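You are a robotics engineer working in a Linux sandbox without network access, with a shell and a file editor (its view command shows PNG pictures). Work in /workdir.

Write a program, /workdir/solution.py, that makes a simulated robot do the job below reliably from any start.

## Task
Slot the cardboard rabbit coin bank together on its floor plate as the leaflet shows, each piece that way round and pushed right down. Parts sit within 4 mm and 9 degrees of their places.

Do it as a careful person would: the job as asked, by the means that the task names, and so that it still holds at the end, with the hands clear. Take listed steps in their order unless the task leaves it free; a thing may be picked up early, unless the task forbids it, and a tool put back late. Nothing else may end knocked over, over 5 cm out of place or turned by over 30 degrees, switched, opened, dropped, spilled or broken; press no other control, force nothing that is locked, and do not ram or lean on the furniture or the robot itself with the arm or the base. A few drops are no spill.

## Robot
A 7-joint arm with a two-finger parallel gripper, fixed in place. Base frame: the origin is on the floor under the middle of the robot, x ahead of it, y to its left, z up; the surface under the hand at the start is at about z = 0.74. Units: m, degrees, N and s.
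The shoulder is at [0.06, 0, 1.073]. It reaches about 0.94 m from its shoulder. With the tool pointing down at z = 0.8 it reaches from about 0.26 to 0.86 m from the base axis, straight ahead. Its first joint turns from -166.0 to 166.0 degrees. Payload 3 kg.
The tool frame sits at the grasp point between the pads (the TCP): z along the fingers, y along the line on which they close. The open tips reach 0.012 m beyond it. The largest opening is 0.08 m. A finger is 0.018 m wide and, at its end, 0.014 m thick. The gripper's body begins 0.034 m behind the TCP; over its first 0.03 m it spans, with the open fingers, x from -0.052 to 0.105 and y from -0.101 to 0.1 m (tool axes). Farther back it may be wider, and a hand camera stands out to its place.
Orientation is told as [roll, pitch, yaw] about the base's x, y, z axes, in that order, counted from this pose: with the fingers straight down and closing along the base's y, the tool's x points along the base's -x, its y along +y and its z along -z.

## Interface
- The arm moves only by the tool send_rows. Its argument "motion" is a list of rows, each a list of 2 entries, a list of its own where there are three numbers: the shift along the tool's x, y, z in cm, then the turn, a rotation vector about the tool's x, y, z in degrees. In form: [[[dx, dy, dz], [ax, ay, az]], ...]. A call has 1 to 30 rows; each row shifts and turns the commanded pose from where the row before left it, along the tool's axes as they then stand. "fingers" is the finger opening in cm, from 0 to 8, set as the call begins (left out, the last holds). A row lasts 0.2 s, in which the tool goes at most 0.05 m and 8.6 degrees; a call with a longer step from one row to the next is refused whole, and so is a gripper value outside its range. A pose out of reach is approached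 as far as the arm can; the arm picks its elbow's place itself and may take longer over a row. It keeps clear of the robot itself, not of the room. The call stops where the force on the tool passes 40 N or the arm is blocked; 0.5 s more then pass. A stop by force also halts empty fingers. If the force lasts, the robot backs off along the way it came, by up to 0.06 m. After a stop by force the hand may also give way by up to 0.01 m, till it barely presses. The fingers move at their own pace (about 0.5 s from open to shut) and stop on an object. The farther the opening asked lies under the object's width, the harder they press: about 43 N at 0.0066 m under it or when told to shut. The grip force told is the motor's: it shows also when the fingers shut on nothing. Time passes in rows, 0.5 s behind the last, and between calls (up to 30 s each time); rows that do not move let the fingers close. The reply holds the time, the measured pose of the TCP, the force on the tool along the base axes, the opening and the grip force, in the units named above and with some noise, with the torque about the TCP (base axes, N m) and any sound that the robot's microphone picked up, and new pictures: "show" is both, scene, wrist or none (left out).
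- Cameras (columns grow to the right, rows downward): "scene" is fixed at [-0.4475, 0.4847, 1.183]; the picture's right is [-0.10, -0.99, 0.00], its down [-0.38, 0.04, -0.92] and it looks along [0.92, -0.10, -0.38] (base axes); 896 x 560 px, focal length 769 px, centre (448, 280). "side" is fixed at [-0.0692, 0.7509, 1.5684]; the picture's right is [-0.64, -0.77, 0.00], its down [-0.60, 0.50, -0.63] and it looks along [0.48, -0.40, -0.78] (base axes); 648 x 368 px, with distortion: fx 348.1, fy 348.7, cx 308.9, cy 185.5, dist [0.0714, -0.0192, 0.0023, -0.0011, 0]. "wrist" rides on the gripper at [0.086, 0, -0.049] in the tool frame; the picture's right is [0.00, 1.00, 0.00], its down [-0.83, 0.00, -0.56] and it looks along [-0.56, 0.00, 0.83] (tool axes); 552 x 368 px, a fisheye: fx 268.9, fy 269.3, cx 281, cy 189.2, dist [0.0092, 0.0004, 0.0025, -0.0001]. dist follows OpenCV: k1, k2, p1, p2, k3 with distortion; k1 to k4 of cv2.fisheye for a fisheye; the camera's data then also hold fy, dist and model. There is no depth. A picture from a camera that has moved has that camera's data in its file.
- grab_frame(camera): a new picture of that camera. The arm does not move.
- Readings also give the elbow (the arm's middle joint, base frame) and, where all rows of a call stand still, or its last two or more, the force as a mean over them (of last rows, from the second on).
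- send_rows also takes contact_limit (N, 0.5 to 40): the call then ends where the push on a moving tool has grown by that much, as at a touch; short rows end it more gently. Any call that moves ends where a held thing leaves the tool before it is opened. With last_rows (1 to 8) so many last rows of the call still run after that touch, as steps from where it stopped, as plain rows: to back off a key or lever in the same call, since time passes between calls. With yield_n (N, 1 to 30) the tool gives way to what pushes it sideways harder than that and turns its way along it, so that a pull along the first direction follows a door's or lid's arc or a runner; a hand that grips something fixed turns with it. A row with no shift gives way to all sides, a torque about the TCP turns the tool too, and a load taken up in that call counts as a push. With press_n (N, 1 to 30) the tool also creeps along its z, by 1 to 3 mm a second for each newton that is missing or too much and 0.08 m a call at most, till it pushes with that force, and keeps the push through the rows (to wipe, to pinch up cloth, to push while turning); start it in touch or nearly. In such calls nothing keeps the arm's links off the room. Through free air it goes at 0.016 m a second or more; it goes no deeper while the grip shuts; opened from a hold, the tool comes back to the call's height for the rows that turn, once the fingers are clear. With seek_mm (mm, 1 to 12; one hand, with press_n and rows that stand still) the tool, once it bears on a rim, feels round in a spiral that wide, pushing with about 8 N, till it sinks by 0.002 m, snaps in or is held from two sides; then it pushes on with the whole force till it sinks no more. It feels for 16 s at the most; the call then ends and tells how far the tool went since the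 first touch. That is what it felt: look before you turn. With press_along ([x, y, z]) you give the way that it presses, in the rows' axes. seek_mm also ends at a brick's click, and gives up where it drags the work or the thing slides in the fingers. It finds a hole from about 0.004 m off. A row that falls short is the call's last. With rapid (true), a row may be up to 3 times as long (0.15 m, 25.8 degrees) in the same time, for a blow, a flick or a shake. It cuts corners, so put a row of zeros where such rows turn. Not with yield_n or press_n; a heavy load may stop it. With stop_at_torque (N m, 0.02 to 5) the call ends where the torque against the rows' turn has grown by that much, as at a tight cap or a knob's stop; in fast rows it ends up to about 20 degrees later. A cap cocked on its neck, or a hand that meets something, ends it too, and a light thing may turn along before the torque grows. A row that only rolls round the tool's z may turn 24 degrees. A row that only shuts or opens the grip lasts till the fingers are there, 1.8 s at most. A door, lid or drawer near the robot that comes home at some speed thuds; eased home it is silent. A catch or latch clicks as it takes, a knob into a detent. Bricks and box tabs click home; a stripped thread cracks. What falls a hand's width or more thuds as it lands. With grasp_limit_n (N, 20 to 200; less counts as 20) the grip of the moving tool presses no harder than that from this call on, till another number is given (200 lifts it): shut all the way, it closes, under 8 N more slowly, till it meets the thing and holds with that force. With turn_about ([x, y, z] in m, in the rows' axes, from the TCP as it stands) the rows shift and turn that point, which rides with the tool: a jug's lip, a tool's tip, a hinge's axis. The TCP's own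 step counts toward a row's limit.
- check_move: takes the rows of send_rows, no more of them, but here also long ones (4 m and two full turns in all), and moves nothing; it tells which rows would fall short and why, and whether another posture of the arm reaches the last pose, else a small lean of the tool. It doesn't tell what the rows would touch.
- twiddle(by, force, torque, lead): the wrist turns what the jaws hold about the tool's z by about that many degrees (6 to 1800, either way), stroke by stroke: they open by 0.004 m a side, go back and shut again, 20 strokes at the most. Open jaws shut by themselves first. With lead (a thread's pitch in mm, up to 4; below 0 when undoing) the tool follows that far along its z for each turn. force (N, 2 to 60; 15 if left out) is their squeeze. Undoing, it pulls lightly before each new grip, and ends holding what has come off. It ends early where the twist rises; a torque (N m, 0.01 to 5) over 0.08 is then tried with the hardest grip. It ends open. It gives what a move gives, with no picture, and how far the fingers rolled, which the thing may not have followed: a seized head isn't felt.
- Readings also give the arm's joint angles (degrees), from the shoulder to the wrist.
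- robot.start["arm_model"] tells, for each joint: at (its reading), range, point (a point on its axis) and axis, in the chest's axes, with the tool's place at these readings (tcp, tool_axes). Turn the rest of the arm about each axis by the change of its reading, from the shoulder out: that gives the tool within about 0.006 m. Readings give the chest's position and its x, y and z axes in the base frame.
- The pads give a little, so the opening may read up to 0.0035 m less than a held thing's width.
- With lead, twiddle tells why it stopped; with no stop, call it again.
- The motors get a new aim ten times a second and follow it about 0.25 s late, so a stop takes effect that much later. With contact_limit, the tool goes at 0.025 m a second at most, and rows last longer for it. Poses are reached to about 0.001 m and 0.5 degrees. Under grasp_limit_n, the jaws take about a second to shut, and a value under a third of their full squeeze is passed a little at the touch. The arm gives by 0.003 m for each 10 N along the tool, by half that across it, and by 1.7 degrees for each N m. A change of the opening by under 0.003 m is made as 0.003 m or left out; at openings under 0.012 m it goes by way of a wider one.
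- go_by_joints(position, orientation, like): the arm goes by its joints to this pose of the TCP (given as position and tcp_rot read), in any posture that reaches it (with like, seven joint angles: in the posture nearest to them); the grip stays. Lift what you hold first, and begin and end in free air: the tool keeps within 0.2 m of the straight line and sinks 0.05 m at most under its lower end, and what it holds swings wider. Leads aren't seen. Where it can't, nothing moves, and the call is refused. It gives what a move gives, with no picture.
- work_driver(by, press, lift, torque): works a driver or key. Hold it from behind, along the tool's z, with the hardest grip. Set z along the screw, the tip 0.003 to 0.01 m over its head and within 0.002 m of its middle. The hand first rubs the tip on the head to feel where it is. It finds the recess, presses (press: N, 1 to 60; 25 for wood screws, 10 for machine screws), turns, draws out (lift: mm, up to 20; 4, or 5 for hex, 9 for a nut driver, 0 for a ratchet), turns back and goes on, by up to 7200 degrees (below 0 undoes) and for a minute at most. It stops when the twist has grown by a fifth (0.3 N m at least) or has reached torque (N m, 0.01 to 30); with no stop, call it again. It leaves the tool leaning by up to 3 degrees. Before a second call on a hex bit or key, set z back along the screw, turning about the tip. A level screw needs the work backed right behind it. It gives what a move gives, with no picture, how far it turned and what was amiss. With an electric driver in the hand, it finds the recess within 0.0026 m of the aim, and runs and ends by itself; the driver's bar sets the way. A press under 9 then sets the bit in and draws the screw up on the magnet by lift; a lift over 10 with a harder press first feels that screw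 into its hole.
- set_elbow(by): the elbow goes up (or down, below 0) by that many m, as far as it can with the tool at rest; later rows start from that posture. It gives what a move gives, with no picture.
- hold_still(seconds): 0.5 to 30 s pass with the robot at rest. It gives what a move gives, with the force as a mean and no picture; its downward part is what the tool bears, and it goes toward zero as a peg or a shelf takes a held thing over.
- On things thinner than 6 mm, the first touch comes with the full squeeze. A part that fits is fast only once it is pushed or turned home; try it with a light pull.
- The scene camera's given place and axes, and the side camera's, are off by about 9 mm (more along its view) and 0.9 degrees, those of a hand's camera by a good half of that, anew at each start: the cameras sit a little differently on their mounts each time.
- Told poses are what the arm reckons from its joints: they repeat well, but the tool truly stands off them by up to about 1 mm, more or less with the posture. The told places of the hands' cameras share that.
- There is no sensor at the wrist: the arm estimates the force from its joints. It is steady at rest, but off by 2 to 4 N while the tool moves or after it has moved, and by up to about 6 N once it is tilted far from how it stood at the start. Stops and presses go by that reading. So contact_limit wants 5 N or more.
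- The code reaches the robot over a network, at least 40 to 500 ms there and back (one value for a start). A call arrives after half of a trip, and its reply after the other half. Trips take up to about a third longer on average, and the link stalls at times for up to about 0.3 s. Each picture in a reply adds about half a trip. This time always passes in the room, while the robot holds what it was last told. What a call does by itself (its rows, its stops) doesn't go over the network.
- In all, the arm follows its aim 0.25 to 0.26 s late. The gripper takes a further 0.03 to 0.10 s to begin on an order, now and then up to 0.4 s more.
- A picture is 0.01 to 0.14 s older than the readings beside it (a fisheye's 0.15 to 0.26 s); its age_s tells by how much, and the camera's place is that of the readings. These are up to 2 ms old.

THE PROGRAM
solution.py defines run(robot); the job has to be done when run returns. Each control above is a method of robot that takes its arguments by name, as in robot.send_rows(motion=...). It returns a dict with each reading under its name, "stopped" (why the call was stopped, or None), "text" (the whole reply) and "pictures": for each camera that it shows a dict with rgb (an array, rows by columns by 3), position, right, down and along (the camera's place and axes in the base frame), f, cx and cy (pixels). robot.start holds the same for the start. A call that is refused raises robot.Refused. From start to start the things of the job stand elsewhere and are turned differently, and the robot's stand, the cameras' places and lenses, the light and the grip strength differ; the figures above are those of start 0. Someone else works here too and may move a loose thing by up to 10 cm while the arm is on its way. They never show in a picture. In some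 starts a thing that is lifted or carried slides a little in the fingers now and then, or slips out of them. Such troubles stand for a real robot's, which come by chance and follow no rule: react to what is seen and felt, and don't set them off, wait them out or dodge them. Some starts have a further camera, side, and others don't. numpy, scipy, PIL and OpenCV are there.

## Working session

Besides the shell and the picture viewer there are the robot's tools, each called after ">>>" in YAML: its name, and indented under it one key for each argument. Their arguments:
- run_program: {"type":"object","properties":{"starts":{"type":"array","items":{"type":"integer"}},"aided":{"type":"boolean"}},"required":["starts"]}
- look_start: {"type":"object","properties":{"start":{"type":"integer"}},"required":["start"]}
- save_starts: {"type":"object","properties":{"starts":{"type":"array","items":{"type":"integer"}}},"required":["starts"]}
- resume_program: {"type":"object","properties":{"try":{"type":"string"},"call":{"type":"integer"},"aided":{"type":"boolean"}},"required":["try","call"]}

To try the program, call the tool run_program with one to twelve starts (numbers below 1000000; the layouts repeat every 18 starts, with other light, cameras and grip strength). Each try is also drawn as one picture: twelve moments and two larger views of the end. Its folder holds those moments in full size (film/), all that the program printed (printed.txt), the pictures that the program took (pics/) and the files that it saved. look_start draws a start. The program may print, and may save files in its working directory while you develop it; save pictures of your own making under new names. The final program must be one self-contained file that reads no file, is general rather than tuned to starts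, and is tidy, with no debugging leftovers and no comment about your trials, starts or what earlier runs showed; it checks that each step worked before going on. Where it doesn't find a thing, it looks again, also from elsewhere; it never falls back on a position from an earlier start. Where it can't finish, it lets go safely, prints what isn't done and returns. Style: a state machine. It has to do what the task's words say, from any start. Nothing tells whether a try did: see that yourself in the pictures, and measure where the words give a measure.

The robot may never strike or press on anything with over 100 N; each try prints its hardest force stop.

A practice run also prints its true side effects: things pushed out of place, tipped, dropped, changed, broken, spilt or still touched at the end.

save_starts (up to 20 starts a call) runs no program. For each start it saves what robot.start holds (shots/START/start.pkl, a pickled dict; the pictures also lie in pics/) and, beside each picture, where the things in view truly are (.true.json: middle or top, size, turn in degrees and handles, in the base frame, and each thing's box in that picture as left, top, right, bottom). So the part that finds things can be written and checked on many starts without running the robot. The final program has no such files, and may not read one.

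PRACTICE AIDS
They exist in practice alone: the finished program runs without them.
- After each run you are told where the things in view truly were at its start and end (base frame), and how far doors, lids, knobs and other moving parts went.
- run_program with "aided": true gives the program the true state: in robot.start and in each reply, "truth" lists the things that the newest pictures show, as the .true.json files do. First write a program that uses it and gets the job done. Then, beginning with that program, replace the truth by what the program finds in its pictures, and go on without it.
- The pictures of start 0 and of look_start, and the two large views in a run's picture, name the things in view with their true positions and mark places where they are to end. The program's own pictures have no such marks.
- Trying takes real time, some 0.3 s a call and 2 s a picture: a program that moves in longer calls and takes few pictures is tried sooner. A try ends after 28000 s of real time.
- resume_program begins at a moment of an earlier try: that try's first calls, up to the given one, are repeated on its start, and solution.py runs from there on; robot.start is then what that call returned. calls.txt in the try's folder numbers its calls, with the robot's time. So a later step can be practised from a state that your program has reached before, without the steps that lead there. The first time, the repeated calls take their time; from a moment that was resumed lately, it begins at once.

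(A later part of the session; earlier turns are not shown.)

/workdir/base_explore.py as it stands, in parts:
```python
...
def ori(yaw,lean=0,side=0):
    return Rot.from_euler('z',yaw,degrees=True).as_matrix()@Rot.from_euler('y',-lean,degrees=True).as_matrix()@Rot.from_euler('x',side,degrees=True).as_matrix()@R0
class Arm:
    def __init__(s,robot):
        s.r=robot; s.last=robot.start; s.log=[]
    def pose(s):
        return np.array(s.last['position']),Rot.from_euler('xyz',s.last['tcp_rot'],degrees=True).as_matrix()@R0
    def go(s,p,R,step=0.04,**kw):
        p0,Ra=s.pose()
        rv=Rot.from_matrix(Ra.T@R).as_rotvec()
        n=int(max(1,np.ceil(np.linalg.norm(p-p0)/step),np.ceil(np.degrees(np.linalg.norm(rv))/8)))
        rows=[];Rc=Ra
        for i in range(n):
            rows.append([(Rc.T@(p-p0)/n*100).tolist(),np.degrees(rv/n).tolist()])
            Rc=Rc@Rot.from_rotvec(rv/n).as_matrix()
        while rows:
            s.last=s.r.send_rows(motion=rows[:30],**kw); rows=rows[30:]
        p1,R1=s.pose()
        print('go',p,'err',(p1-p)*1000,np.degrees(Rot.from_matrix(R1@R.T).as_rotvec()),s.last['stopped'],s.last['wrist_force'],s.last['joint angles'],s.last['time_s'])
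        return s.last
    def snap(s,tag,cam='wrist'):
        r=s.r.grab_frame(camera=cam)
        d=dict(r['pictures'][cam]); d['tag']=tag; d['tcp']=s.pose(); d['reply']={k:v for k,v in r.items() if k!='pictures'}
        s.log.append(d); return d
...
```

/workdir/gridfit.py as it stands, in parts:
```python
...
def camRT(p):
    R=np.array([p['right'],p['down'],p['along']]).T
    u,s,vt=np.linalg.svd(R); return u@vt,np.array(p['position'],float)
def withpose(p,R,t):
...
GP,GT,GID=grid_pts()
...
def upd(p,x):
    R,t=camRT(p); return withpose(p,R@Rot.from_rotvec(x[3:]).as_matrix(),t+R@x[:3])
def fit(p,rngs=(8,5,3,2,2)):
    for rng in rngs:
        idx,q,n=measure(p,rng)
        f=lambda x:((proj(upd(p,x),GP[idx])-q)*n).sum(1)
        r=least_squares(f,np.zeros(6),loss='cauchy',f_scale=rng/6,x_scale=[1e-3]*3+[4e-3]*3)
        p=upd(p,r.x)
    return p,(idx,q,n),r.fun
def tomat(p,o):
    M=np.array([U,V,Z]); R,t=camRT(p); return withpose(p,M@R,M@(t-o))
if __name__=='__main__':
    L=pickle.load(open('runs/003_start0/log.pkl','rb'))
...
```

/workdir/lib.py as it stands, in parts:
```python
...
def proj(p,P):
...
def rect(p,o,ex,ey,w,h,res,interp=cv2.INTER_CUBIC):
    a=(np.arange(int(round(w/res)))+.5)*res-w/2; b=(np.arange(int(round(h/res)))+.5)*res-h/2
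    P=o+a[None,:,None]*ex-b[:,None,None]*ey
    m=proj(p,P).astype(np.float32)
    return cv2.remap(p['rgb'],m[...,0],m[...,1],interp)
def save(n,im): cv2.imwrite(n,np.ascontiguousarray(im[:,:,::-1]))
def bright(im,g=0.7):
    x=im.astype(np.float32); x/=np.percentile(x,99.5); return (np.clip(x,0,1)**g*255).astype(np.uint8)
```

```bash
cd /workdir; cat > ba.py <<'EOF'
from gridfit import *
import gridfit
L=pickle.load(open('runs/003_start0/log.pkl','rb'))
o=-0.001*U+0.578*V+0.745*Z
out=[]
for l in L:
    p0=tomat(l,o); R0,t0=camRT(p0)
    p1=upd(p0,np.r_[0,-0.001,0.002,np.radians([0.06,-0.38,-0.5])])
    p,ob,res=fit(p1); R,t=camRT(p)
    print(l['tag'],len(res),np.round(1.48*np.median(abs(res)),3),'d cam',R0.T@(t-t0)*1000,np.degrees(Rot.from_matrix(R0.T@R).as_rotvec()))
    out.append([p0,p,ob,res])
# line offsets
allr={}
for p0,p,(idx,q,n),res in out:
    N=np.cross(GT[idx],Z); sc=((proj(p,GP[idx]+N*0.001)-proj(p,GP[idx]))*n).sum(1)
    for i,r,s in zip(GID[idx],res,sc):
        if abs(r)<1: allr.setdefault(i,[]).append(-r/s)
print({int(i):(len(v),round(float(np.median(v)),2)) for i,v in sorted(allr.items())})
def f(x):
    r=[]
    for p0,p,ob,res in out:
        R0,t0=camRT(p0); R,t=camRT(p)
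        Rm=Rot.from_rotvec(x[9:12]).as_matrix()
        Rp=Rm@R0@Rot.from_rotvec(x[3:6]).as_matrix(); tp=Rm@(t0+R0@x[:3])+x[6:9]
        r.append(np.r_[(t*(1+x[12])-tp)*1000,np.degrees(Rot.from_matrix(R@Rp.T).as_rotvec())*5])
    return np.concatenate(r)
r=least_squares(f,np.zeros(13),x_scale=1e-3,loss='soft_l1')
print(r.x*1000); 
for l,e in zip(L,r.fun.reshape(-1,6)): print(l['tag'],e[:3].round(2),(e[3:]/5).round(3))
pickle.dump(out,open('fit003.pkl','wb'))
# intrinsics
def g(x):
    r=[]
    for k,(p0,p,(idx,q,n),res) in enumerate(out[::2]):
        p=upd(p,x[6+6*k:12+6*k]); p['f']+=x[0]; p['fy']+=x[1]; p['cx']+=x[2]; p['cy']+=x[3]; p['dist']=p['dist']+np.r_[x[4],x[5],0,0]
        r.append(((proj(p,GP[idx])-q)*n).sum(1))
    return np.concatenate(r)
K=len(out[::2])
r=least_squares(g,np.zeros(6+6*K),x_scale=np.r_[1,1,1,1,.01,.01,[1e-3]*6*K],loss='cauchy',f_scale=0.3,max_nfev=15)
print(r.x[:6])
EOF
python3 ba.py
```

```text
plate 45 1100 0.136 d cam [-0.2032 -0.6489  3.2311] [ 0.118  -0.428  -0.5107]
plate -45 860 0.135 d cam [-0.2814 -0.8346  3.0871] [ 0.0592 -0.3524 -0.5069]
plate -90 1001 0.135 d cam [-0.2512 -0.5421  3.2079] [ 0.1147 -0.3158 -0.4588]
plate 0 879 0.077 d cam [-0.2347 -0.6507  3.2051] [ 0.0659 -0.3951 -0.5196]
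plate 90 963 0.1 d cam [-0.2493 -0.6523  3.1609] [ 0.1361 -0.4308 -0.4927]
plate 135 864 0.119 d cam [-0.1732 -0.7958  3.1637] [ 0.1272 -0.3669 -0.4932]
plate near 577 0.082 d cam [-0.2595 -0.2514  3.2182] [ 0.1254 -0.4289 -0.4911]
back 1080 0.078 d cam [-0.2936 -0.3365  3.5967] [ 0.135  -0.4135 -0.4854]
flank 387 0.127 d cam [ 0.0548 -1.3103  2.981 ] [-0.0609 -0.3967 -0.518 ]
flank2 349 0.103 d cam [-0.0759 -0.9356  3.1424] [ 0.0733 -0.4013 -0.5005]
face 518 0.151 d cam [-0.1583 -1.2202  3.1428] [ 0.0219 -0.3977 -0.5438]
muzzle 662 0.125 d cam [ 0.0515 -1.1916  3.0332] [ 0.0706 -0.4107 -0.5186]
tail 662 0.11 d cam [ 0.0474 -1.1789  3.0702] [ 0.0263 -0.4036 -0.5183]
carrot 576 0.126 d cam [-0.2094 -1.0923  3.2121] [ 0.0301 -0.3628 -0.5117]
foot2 556 0.147 d cam [ 0.0585 -1.2934  3.1886] [ 0.0325 -0.3883 -0.495 ]
foot 664 0.145 d cam [ 0.0232 -1.0986  3.1982] [ 0.0645 -0.4029 -0.4944]
paw 623 0.136 d cam [-0.1484 -1.5049  3.1028] [ 0.0902 -0.3346 -0.493 ]
paw2 550 0.141 d cam [-0.2145 -1.7379  2.9252] [ 0.072  -0.3497 -0.4775]
whisker 618 0.152 d cam [-0.4018 -1.6404  3.1888] [ 0.0567 -0.3214 -0.4865]
ear2 622 0.153 d cam [-0.431  -1.66    2.9547] [ 0.033  -0.3458 -0.4615]
ear 733 0.164 d cam [-0.2618 -1.5582  3.0769] [ 0.0557 -0.3725 -0.4808]
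chest 456 0.125 d cam [-0.2892 -1.6793  3.0133] [ 0.0452 -0.3857 -0.4777]
rump 404 0.096 d cam [-0.3512 -1.916   3.0692] [-0.0116 -0.3538 -0.4598]
{0: (138, 0.02), 1: (133, -0.11), 2: (121, 0.05), 3: (95, -0.07), 4: (90, -0.0), 5: (80, -0.02), 6: (89, 0.03), 7: (109, -0.03), 8: (173, 0.13), 9: (195, -0.02), 10: (187, 0.08), 11: (144, -0.06), 12: (172, 0.07), 13: (189, -0.03), 14: (345, 0.1), 15: (337, -0.0), 16: (206, 0.06), 17: (174, -0.01), 18: (203, 0.04), 19: (227, -0.01), 20: (232, -0.02), 21: (233, -0.01), 22: (205, -0.04), 23: (190, 0.01), 24: (217, -0.08), 25: (340, 0.01), 26: (369, -0.1), 27: (212, 0.04), 28: (141, -0.07), 29: (117, 0.07), 30: (159, -0.05), 31: (198, 0.06), 32: (161, -0.03), 33: (106, 0.04), 34: (78, -0.01), 35: (129, 0.03), 36: (144, -0.01), 37: (181, 0.12), 38: (200, -0.11), 39: (197, 0.34), 40: (189, -0.08), 41: (444, -0.0), 42: (466, 0.01), 43: (402, 0.0), 44: (709, 0.01), 45: (837, 0.01), 46: (866, 0.0), 47: (467, 0.0), 48: (429, 0.02), 49: (594, 0.0), 50: (681, -0.01), 51: (343, 0.02), 52: (395, 0.0), 53: (456, -0.01), 54: (483, -0.01), 55: (341, -0.04), 56: (369, -0.07)}
[-0.2832 -0.0607  1.8182  1.7092 -6.3626 -9.2585 -0.0452  0.2197 -1.7136  0.7224  0.1932 -0.6619 -0.417 ]
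plate 45 [-0.03 -0.01  0.16] [-0.061 -0.061 -0.006]
plate -45 [-0.14 -0.13  0.14] [-0.021 -0.05   0.021]
plate -90 [ 0.11 -0.21  0.11] [ 0.023 -0.052 -0.007]
plate 0 [ 0.05 -0.03  0.15] [-0.035 -0.05   0.015]
plate 90 [-0.01 -0.05  0.21] [-0.036 -0.07  -0.023]
plate 135 [ 0.09 -0.13  0.12] [-0.054 -0.04   0.003]
plate near [0.02 0.17 0.3 ] [-0.069 -0.059 -0.02 ]
back [ 0.03  0.06 -0.05] [-0.078 -0.052 -0.015]
flank [-0.22 -0.14 -0.06] [ 0.117 -0.023  0.006]
flank2 [-0.03  0.13  0.09] [-0.017 -0.012 -0.009]
face [ 0.11  0.01 -0.06] [ 0.035 -0.043  0.022]
muzzle [-0.16  0.01  0.06] [-0.014 -0.032 -0.005]
tail [-0.12  0.04  0.1 ] [ 0.03  -0.027  0.001]
carrot [0.18 0.12 0.05] [0.026 0.004 0.027]
foot2 [-0.05  0.03 -0.02] [ 0.024  0.    -0.003]
foot [-0.03  0.23  0.14] [-0.007 -0.009 -0.014]
paw [-0.01  0.11 -0.05] [-0.034  0.037  0.036]
paw2 [ 0.02 -0.12 -0.09] [-0.015  0.039  0.015]
whisker [ 0.13  0.14 -0.24] [-0.     0.05   0.042]
ear2 [ 0.13 -0.05 -0.16] [0.023 0.054 0.007]
ear [-0.    0.06 -0.18] [ 0.001  0.022 -0.   ]
chest [-0.03 -0.11 -0.29] [ 0.011  0.015 -0.012]
rump [-0.01 -0.13 -0.48] [0.069 0.049 0.001]
[ 0.4875  0.3754 -0.0854  0.0047 -0.0012  0.0002]
```

```bash
cd /workdir; cat > faces.py <<'EOF'
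from gridfit import *
out=pickle.load(open('fit003.pkl','rb'))
P={o[0]['tag']:o[1] for o in out}
for p in P.values(): p['position']=p['position']-np.array([0,0.005,0])
X=np.array([1.,0,0]);Y=np.array([0,1.,0])
def ruled(im,res,cx,cy,step=10):
    im=np.ascontiguousarray(im); h,w=im.shape[:2]; ov=im.copy()
    for x in range(-200,201,step):
        c=int(round(w/2-.5+(x-cx)/res))
        if 0<=c<w: cv2.line(ov,(c,0),(c,h),(0,255,255),1); cv2.putText(im,str(x),(c+2,h-4),0,0.4,(255,255,0),1);cv2.putText(ov,str(x),(c+2,h-4),0,0.4,(255,255,0),1)
        r=int(round(h/2-.5-(x-cy)/res))
        if 0<=r<h: cv2.line(ov,(0,r),(w,r),(0,255,255),1); cv2.putText(im,str(x),(2,r-2),0,0.4,(255,255,0),1);cv2.putText(ov,str(x),(2,r-2),0,0.4,(255,255,0),1)
    return cv2.addWeighted(im,0.7,ov,0.3,0)
if __name__=='__main__':
    ims=[]
    for t,z in [('plate 45',0.010),('plate -45',0.010),('plate 135',0.010),('plate near',0.010)]:
        ims.append(ruled(bright(rect(P[t],np.array([0,0,z]),X,Y,0.2,0.16,0.00022)),0.22,0,0))
    save('v/a.png',np.vstack([np.hstack(ims[:2]),np.hstack(ims[2:])]))
EOF
python3 faces.py
```

```text
(no output)
```

View /workdir/v/a.png

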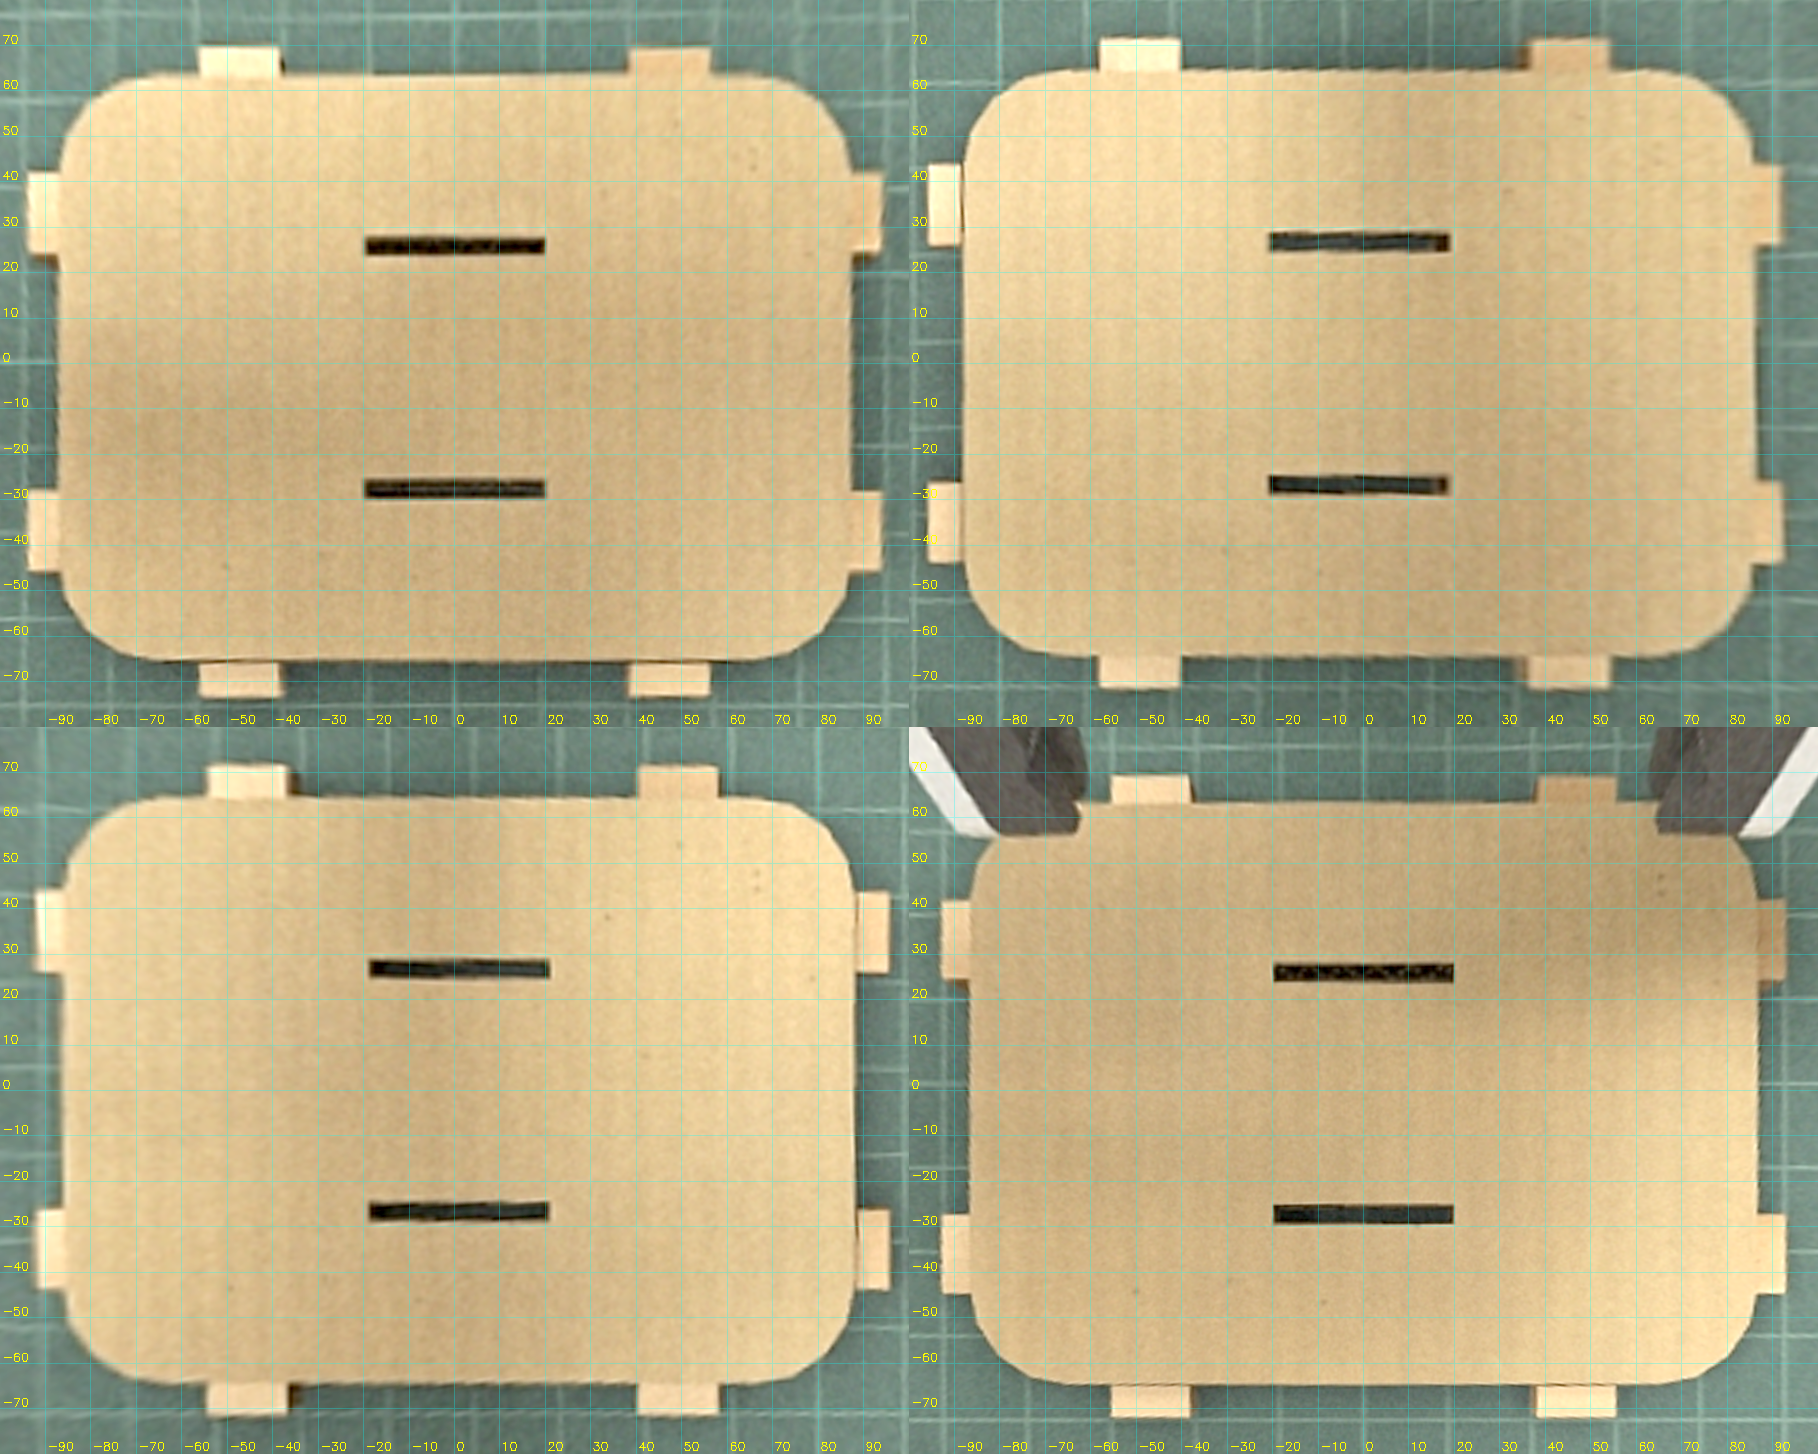

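```bash
cd /workdir; cat > f2.py <<'EOF'
from faces import *
T=dict([('flank',(-0.18,.08)),('flank2',(-0.325,.08)),('face',(-0.3,0)),('muzzle',(-0.175,0)),('tail',(-.16,-.08)),('carrot',(-.29,-.08)),('foot2',(-.26,-.16)),('foot',(-.16,-.16)),
       ('paw',(.16,-.16)),('paw2',(.25,-.16)),('whisker',(.29,-.08)),('ear2',(.27,0)),('ear',(.185,0)),('chest',(.185,.08)),('rump',(.325,.08))])
def f(n,w,h,res=0.15,view=None):
    u,v=T[n]
    return ruled(bright(rect(P[view or n],np.array([u,v-0.002,h/2000]),X,Z,w/1000,h/1000,res/1000)),res,0,h/2)
save('v/a.png',np.vstack([np.hstack([f('flank',135,120),f('chest',135,120)]),np.hstack([f('rump',90,105),f('muzzle',90,105),f('face',90,105)])]))
save('v/b.png',np.vstack([np.hstack([f('carrot',135,45),f('whisker',90,45),f('ear',45,45)]),np.hstack([f('tail',90,54),f('foot',90,54),f('paw',90,54)]),np.hstack([f('ear',90,105),f('ear2',90,105),f('ear2',90,105,view='whisker')])]))
EOF
python3 f2.py
```

```text
(no output)
```

View /workdir/v/a.png

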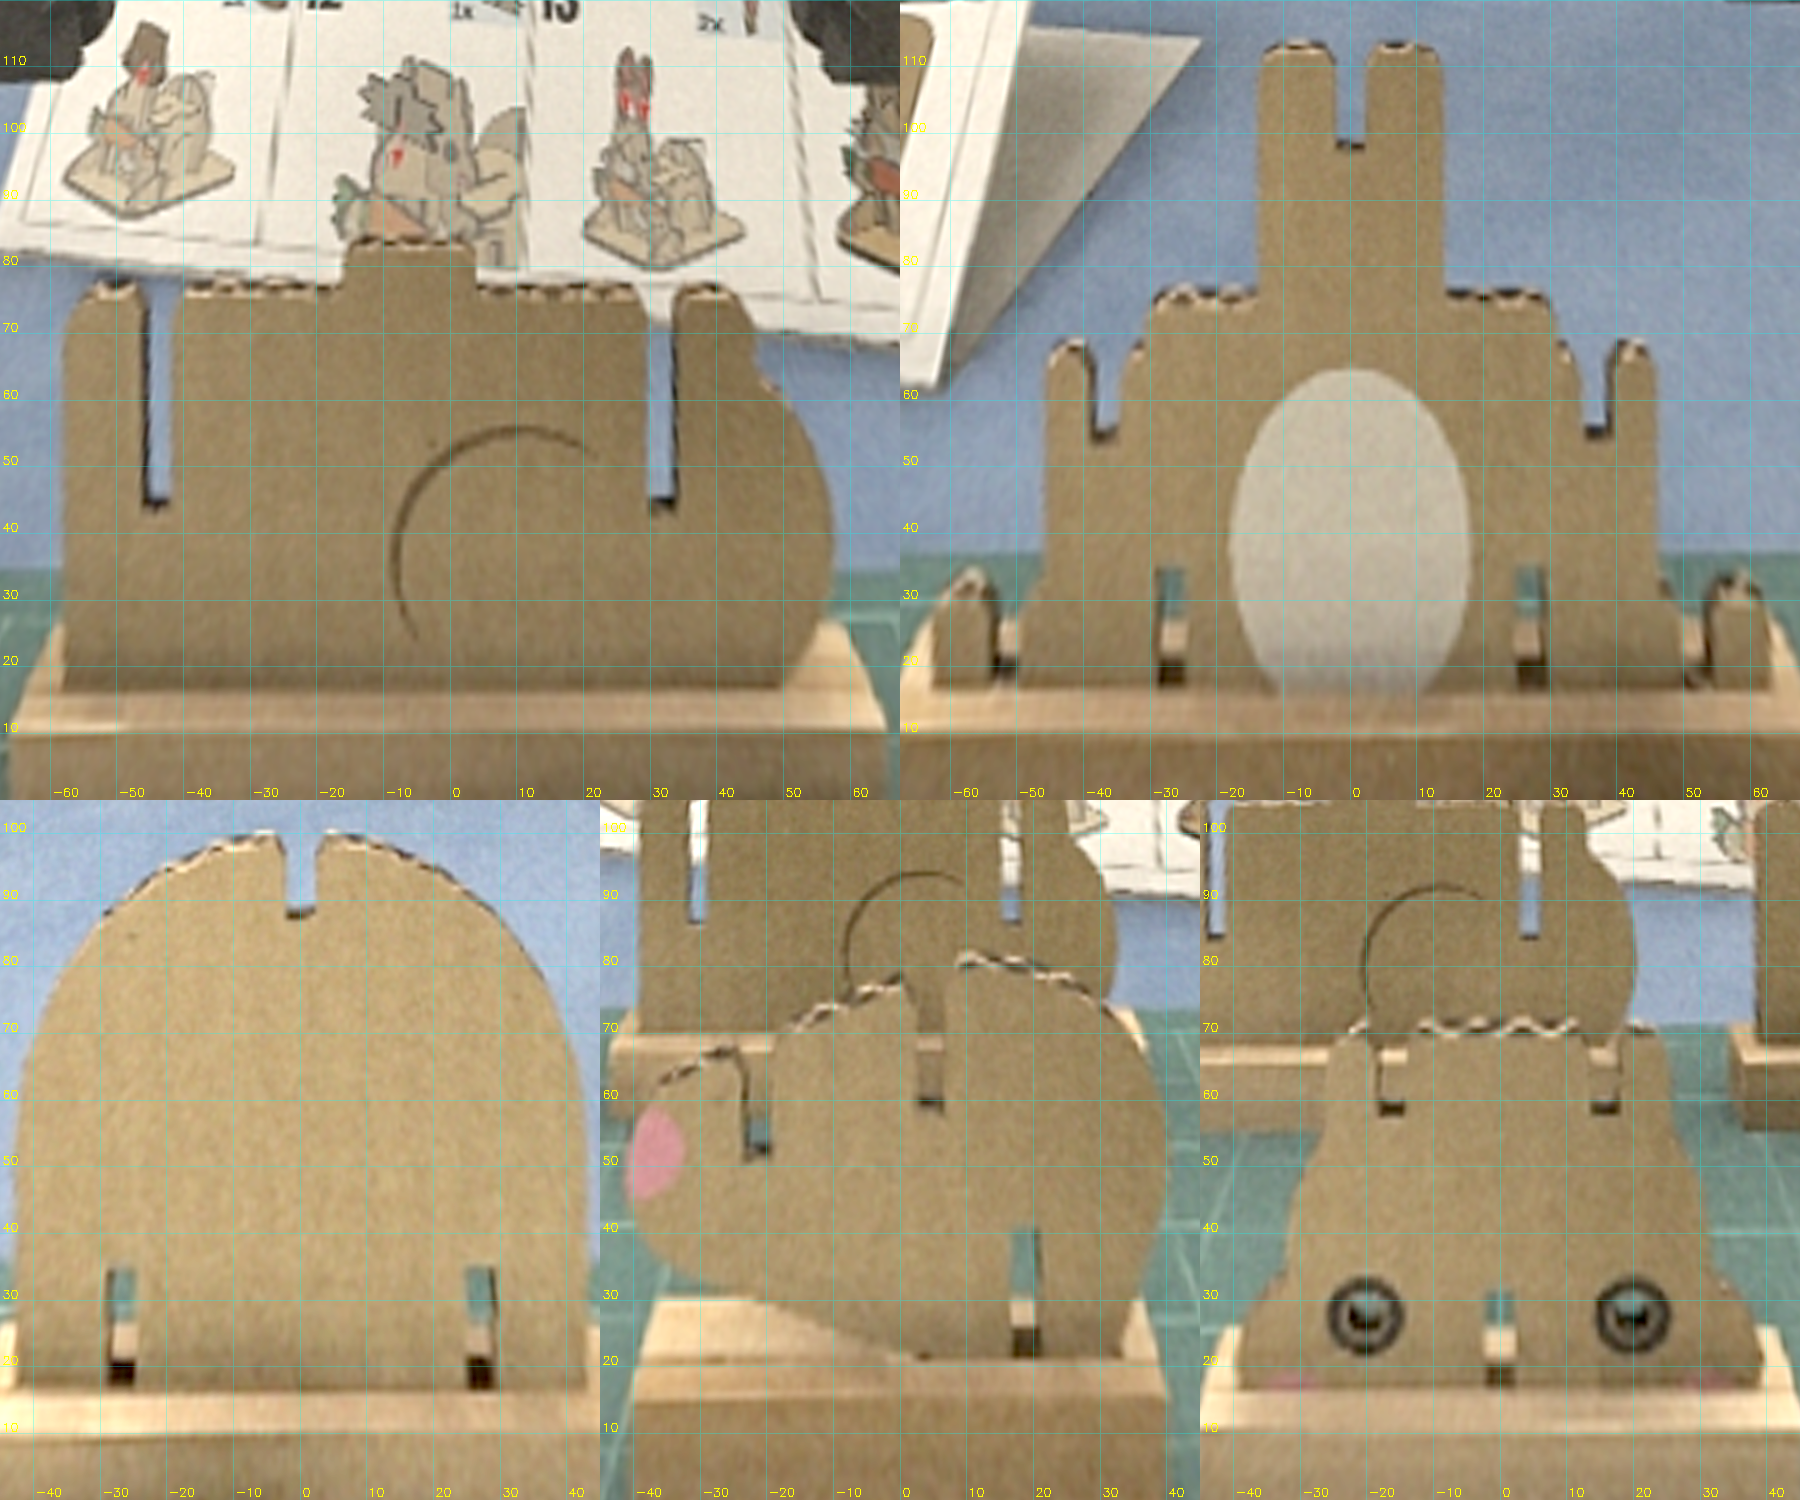

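View /workdir/v/b.png

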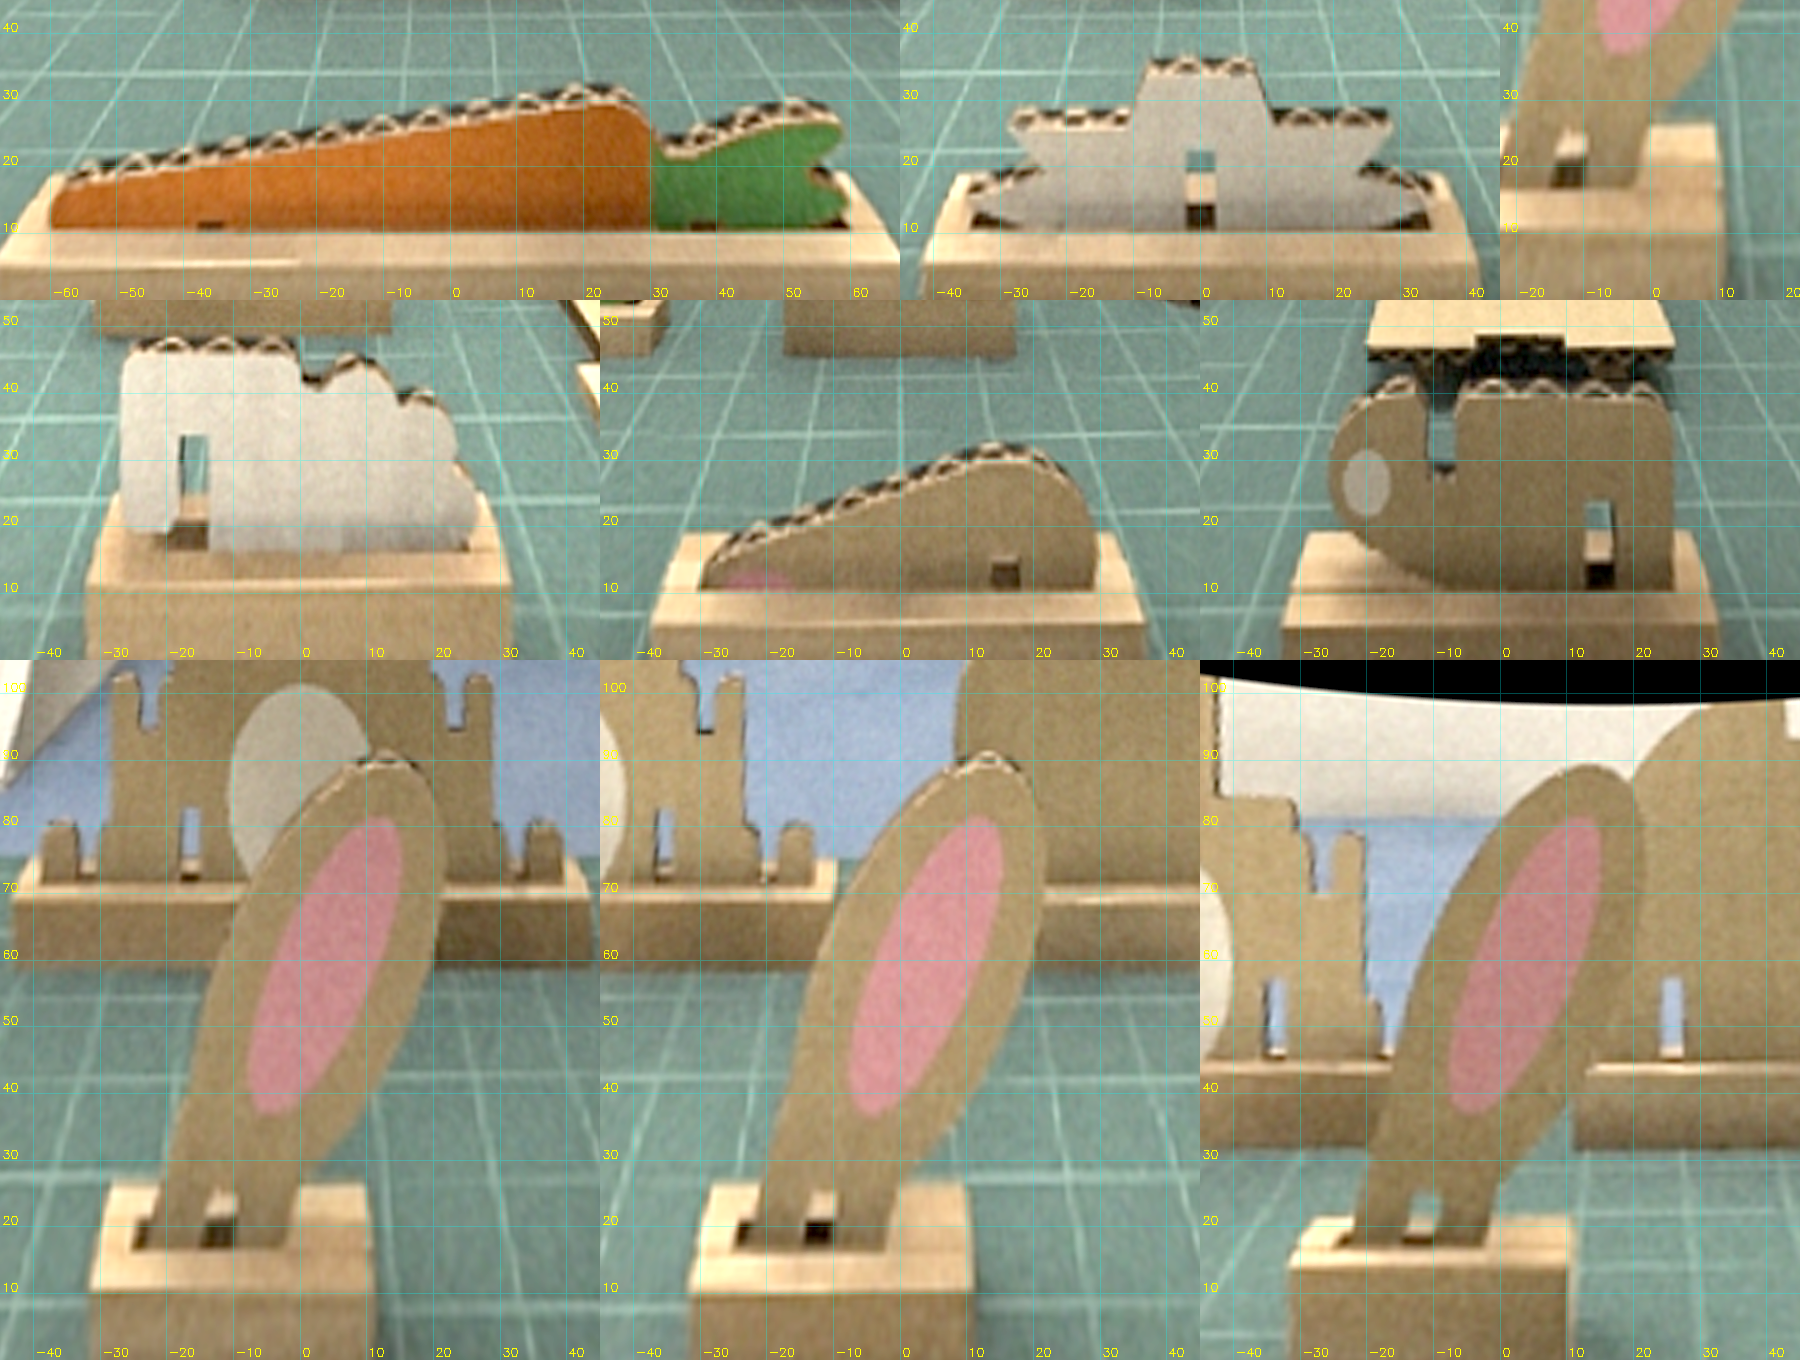

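```bash
cd /workdir; cat shots/3/pics/000_scene.json; python3 - <<'EOF'
s=open('base_explore.py').read()
s=s.replace("""        p0,Ra=s.pose()
""","""        p0,Ra=s.cmd if s.cmd else s.pose()
""").replace("s.log=[]","s.log=[]; s.cmd=None").replace("""        p1,R1=s.pose()
""","""        p1,R1=s.pose(); s.cmd=None if s.last['stopped'] else (np.array(p),R)
""").replace("s.last['time_s'])","s.last['time_s'],s.last['gripper_width'],s.last['grasp_force'])")
s+='''    def grip(s,cm,n=1,**kw):
        s.last=s.r.send_rows(motion=[[[0,0,0],[0,0,0]]]*n,fingers=cm,**kw)
        print('grip',cm,s.last['gripper_width'],s.last['grasp_force'],s.last['wrist_force'],s.last['wrist_torque'],s.last['position'],s.last['stopped'],s.last['time_s'])
'''
open('base_explore.py','w').write(s)
EOF
cat base_explore.py > solution.py; cat >> solution.py <<'EOF'
def run(robot):
    a=Arm(robot)
    O=-0.001*U+0.583*V+0.747*Z
    sc=robot.start['pictures']['scene']
    y=np.array(sc['along']); z=np.array(sc['down']); x=np.cross(y,z); Rs=np.c_[x,y,z]
    u_,_,vt=np.linalg.svd(Rs); Rs=u_@vt
    c=np.array(sc['position'])
    R=ori(135)
    mid=np.array([0.5,0.05,1.08])
    a.go(mid,ori(60))
    a.go(c+0.42*y+0.08*z,Rs); a.grip(2.0); a.snap('hand y','scene')
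    a.go(c+0.42*y+0.08*z,Rs@Rot.from_euler('z',-90,degrees=True).as_matrix()); a.snap('hand x','scene')
    a.go(c+0.22*y+0.04*z,Rs@Rot.from_euler('z',-90,degrees=True).as_matrix()); a.snap('fing x','scene')
    a.go(c+0.22*y+0.04*z,Rs); a.snap('fing y','scene')
    T=[('chest',.185,.08,0,108),('rump',.325,.08,0,93),('flank',-0.18,.08,-6,76),('ear',.185,0,11,84),('muzzle',-.175,0,18,75),('face',-.3,0,0,67),('tail',-.16,-.08,-5,44),('carrot',-.29,-.08,15,28),
       ('foot',-.16,-.16,12,28),('paw',.16,-.16,8,37),('ear2',.27,0,11,84),('whisker',.29,-.08,0,32)]
    for k,(n,u,v,du,h) in enumerate(T):
        a.go(mid,ori(70))
        g=O+(u+du/1000)*U+v*V+h/1000*Z
        top=g.copy(); top[2]=0.96
        a.go(top,R,fingers=2.4)
        a.go(g+0.03*Z,R); a.snap(n+' above')
        a.go(g,R,step=0.01)
        a.grip(0.0)
        a.snap(n+' gripped')
        a.go(g+0.03*Z,R,step=0.005)
        a.go(top+0.04*Z,R); a.snap(n+' lifted')
        a.go(mid,ori(70))
        a.go(c+0.2*y-(h-10)/2000*z,Rs); a.grip(0.0); a.snap(n,'scene')
        print(a.last['text'] if k==0 else '')
        a.go(mid,ori(70))
        d=O+(0.45+0.12*(k%2))*U+(-0.12+0.05*(k//2))*V
        a.go(d+0.2*Z,R); a.go(d+(h/1000+0.03)*Z,R); a.grip(4); a.go(d+0.25*Z,R)
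        a.save()
EOF
```

```text
{"position": [0.4149, -0.4528, 1.2036], "right": [0.9992, -0.0406, 0.0], "down": [-0.0152, -0.3741, -0.9273], "along": [0.0376, 0.9265, -0.3744], "f": 769.3, "cx": 448.0, "cy": 280.0, "age_s": 0.073}
```

>>> run_program:
  starts: [3]

```text
start 3: the program ran to its end; ended at 368 s after 238 calls; force stops 0; side effects: none; picture: runs/004_start3/film.png
truly, at the start (base frame, m): rabbit flank middle [0.341, 0.597, 0.789], turned -45.0 degrees; rabbit flank middle [0.238, 0.699, 0.789], turned -45.0 degrees; rabbit chest middle [0.599, 0.339, 0.804], turned -45.0 degrees; rabbit rump middle [0.698, 0.24, 0.797], turned -45.0 degrees; hind foot middle [0.185, 0.413, 0.763], turned -45.0 degrees; hind foot middle [0.115, 0.484, 0.763], turned -45.0 degrees; rabbit tail middle [0.242, 0.469, 0.771], turned -45.0 degrees; front paw middle [0.412, 0.187, 0.768], turned -45.0 degrees; front paw middle [0.475, 0.123, 0.768], turned -45.0 degrees; rabbit carrot middle [0.15, 0.561, 0.763], turned -45.0 degrees; rabbit muzzle middle [0.288, 0.537, 0.788], turned -45.0 degrees; rabbit face middle [0.199, 0.625, 0.783], turned -45.0 degrees; whisker piece middle [0.56, 0.151, 0.765], turned -45.0 degrees; rabbit ear middle [0.542, 0.282, 0.793], turned -45.0 degrees; rabbit ear middle [0.602, 0.222, 0.793], turned -45.0 degrees; slotted rabbit back middle [0.472, 0.24, 0.759], turned -45.0 degrees
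truly, at the end (base frame, m): rabbit flank middle [0.692, 0.034, 0.78], turned -45.0 degrees; rabbit flank middle [0.261, 0.685, 0.8], turned -45.0 degrees; rabbit chest middle [0.635, 0.021, 0.795], turned -45.0 degrees; rabbit rump middle [0.731, -0.077, 0.788], turned -45.0 degrees; hind foot middle [0.779, 0.158, 0.754], turned -45.0 degrees; hind foot middle [0.141, 0.466, 0.783], turned -45.0 degrees; rabbit tail middle [0.741, 0.127, 0.758], turned -45.0 degrees; front paw middle [0.842, 0.079, 0.753], turned -48.0 degrees; front paw middle [0.492, 0.12, 0.859], turned -45.0 degrees; rabbit carrot middle [0.822, 0.045, 0.753], turned -45.0 degrees; rabbit muzzle middle [0.755, 0.044, 0.785], turned 135.0 degrees; rabbit face middle [0.802, -0.005, 0.774], turned -45.0 degrees; whisker piece middle [0.866, 0.078, 0.756], turned -54.0 degrees; rabbit ear middle [0.782, -0.057, 0.753], turned -45.0 degrees; rabbit ear middle [0.836, 0.158, 0.753], turned -48.0 degrees; slotted rabbit back middle [0.486, 0.235, 0.835], turned -44.0 degrees
39.0
go [0.8217 0.1867 0.997 ] err [-12.1581  -0.3762 -17.4   ] [-0.0079 -0.2828 -3.1996] None [0.0, 1.7, 0.7] [161.6, -76.5, -94.9, 53.8, -76.4, 93.9, -96.5] 340.4 0.0395 0.1
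go [0.5  0.05 1.08] err [-19.9  16.3 -20.3] [ 0.061  -0.6681 -2.7015] None [0.1, 0.8, -0.5] [94.2, -71.7, -64.8, 136.8, -59.9, 92.3, -11.5] 342.8 0.0395 0.3
go [0.56   0.1513 0.96  ] err [-14.2286  13.0791 -19.    ] [-0.0143 -0.5656 -2.8986] None [-2.3, 0.3, 0.8] [117.8, -76.8, -84.4, 127.5, -76.7, 86.1, -66.5] 345.1 0.0234 0.0
go [0.56   0.1513 0.809 ] err [-12.3286  13.5791 -19.4   ] [-0.0107 -0.4242 -2.8992] None [-0.1, 1.9, 0.6] [121.3, -83.6, -102.4, 126.5, -92.6, 76.1, -64.6] 346.5 0.0234 0.1
go [0.56   0.1513 0.779 ] err [-12.3286  13.0791 -18.9   ] [-0.0143 -0.5656 -2.8986] None [-1.1, 2.1, 2.1] [123.4, -81.5, -107.3, 125.2, -93.4, 70.8, -64.1] 347.9 0.0234 0.0
grip 0.0 0.0154 24.9 [0.0, 2.6, 2.1] [-0.11, -0.02, 0.41] [0.5479, 0.1648, 0.7602] None 348.9
go [0.56   0.1513 0.809 ] err [-13.4286  13.3791 -19.    ] [-0.0798 -0.4936 -2.0989] None [-2.0, 2.9, -10.6] [122.2, -79.3, -104.0, 126.7, -90.1, 72.4, -65.2] 350.9 0.0154 24.5
go [0.56   0.1513 1.    ] err [-13.5286  13.2791 -17.3   ] [-0.0118 -0.5656 -2.3986] None [-4.9, -2.8, -2.4] [117.2, -72.3, -80.6, 126.0, -70.8, 86.7, -68.4] 352.5 0.0046 4.1
go [0.5  0.05 1.08] err [-20.   15.3 -19.4] [ 0.1342 -0.4817 -2.601 ] None [-0.1, 1.1, -1.6] [91.6, -67.0, -64.8, 137.2, -56.8, 88.5, -13.7] 354.9 0.0035 24.3
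go [ 0.4226 -0.2634  1.1389] err [-35.9872  20.7849 -20.6203] [-0.0331 -0.2994 -3.0757] None [0.1, 0.1, 0.3] [48.4, -67.2, -52.3, 140.3, -67.6, 101.6, 20.7] 357.5 0.0035 25.1
grip 0.0 0.0035 24.6 [0.0, 0.0, 0.4] [-0.15, 0.15, -0.02] [0.3866, -0.2426, 1.1183] None 358.2

go [0.5  0.05 1.08] err [-19.3  15.9 -19.5] [ 0.0768 -0.3523 -2.8005] None [-0.9, -0.2, -0.3] [91.9, -67.0, -64.9, 136.9, -56.7, 88.6, -13.4] 360.9 0.0035 24.7
go [0.9065 0.1018 0.947 ] err [-53.8109  -7.4234  -5.1   ] [ 0.2383 -0.5865 -8.8989] None [-0.3, 0.7, 0.4] [163.8, -83.2, -91.0, 38.3, -85.0, 94.2, -103.8] 363.9 0.0035 24.9
go [0.9065 0.1018 0.809 ] err [-52.8109  -7.2234  -5.    ] [ 0.3144 -0.5214 -8.8994] None [0.1, 0.9, -0.2] [163.9, -93.2, -95.8, 38.4, -87.4, 83.3, -103.8] 365.4 0.0035 25.2
grip 4 0.0395 0.0 [0.2, 0.8, 0.1] [-0.17, 0.01, -0.02] [0.8537, 0.0946, 0.804] None 366.4
go [0.9065 0.1018 0.997 ] err [-55.5109  -7.9234 -33.1   ] [ 0.3166 -0.52   -8.3994] None [0.3, 1.3, 0.8] [164.4, -80.9, -92.2, 37.1, -82.7, 95.4, -104.9] 368.1 0.0395 0.2
```

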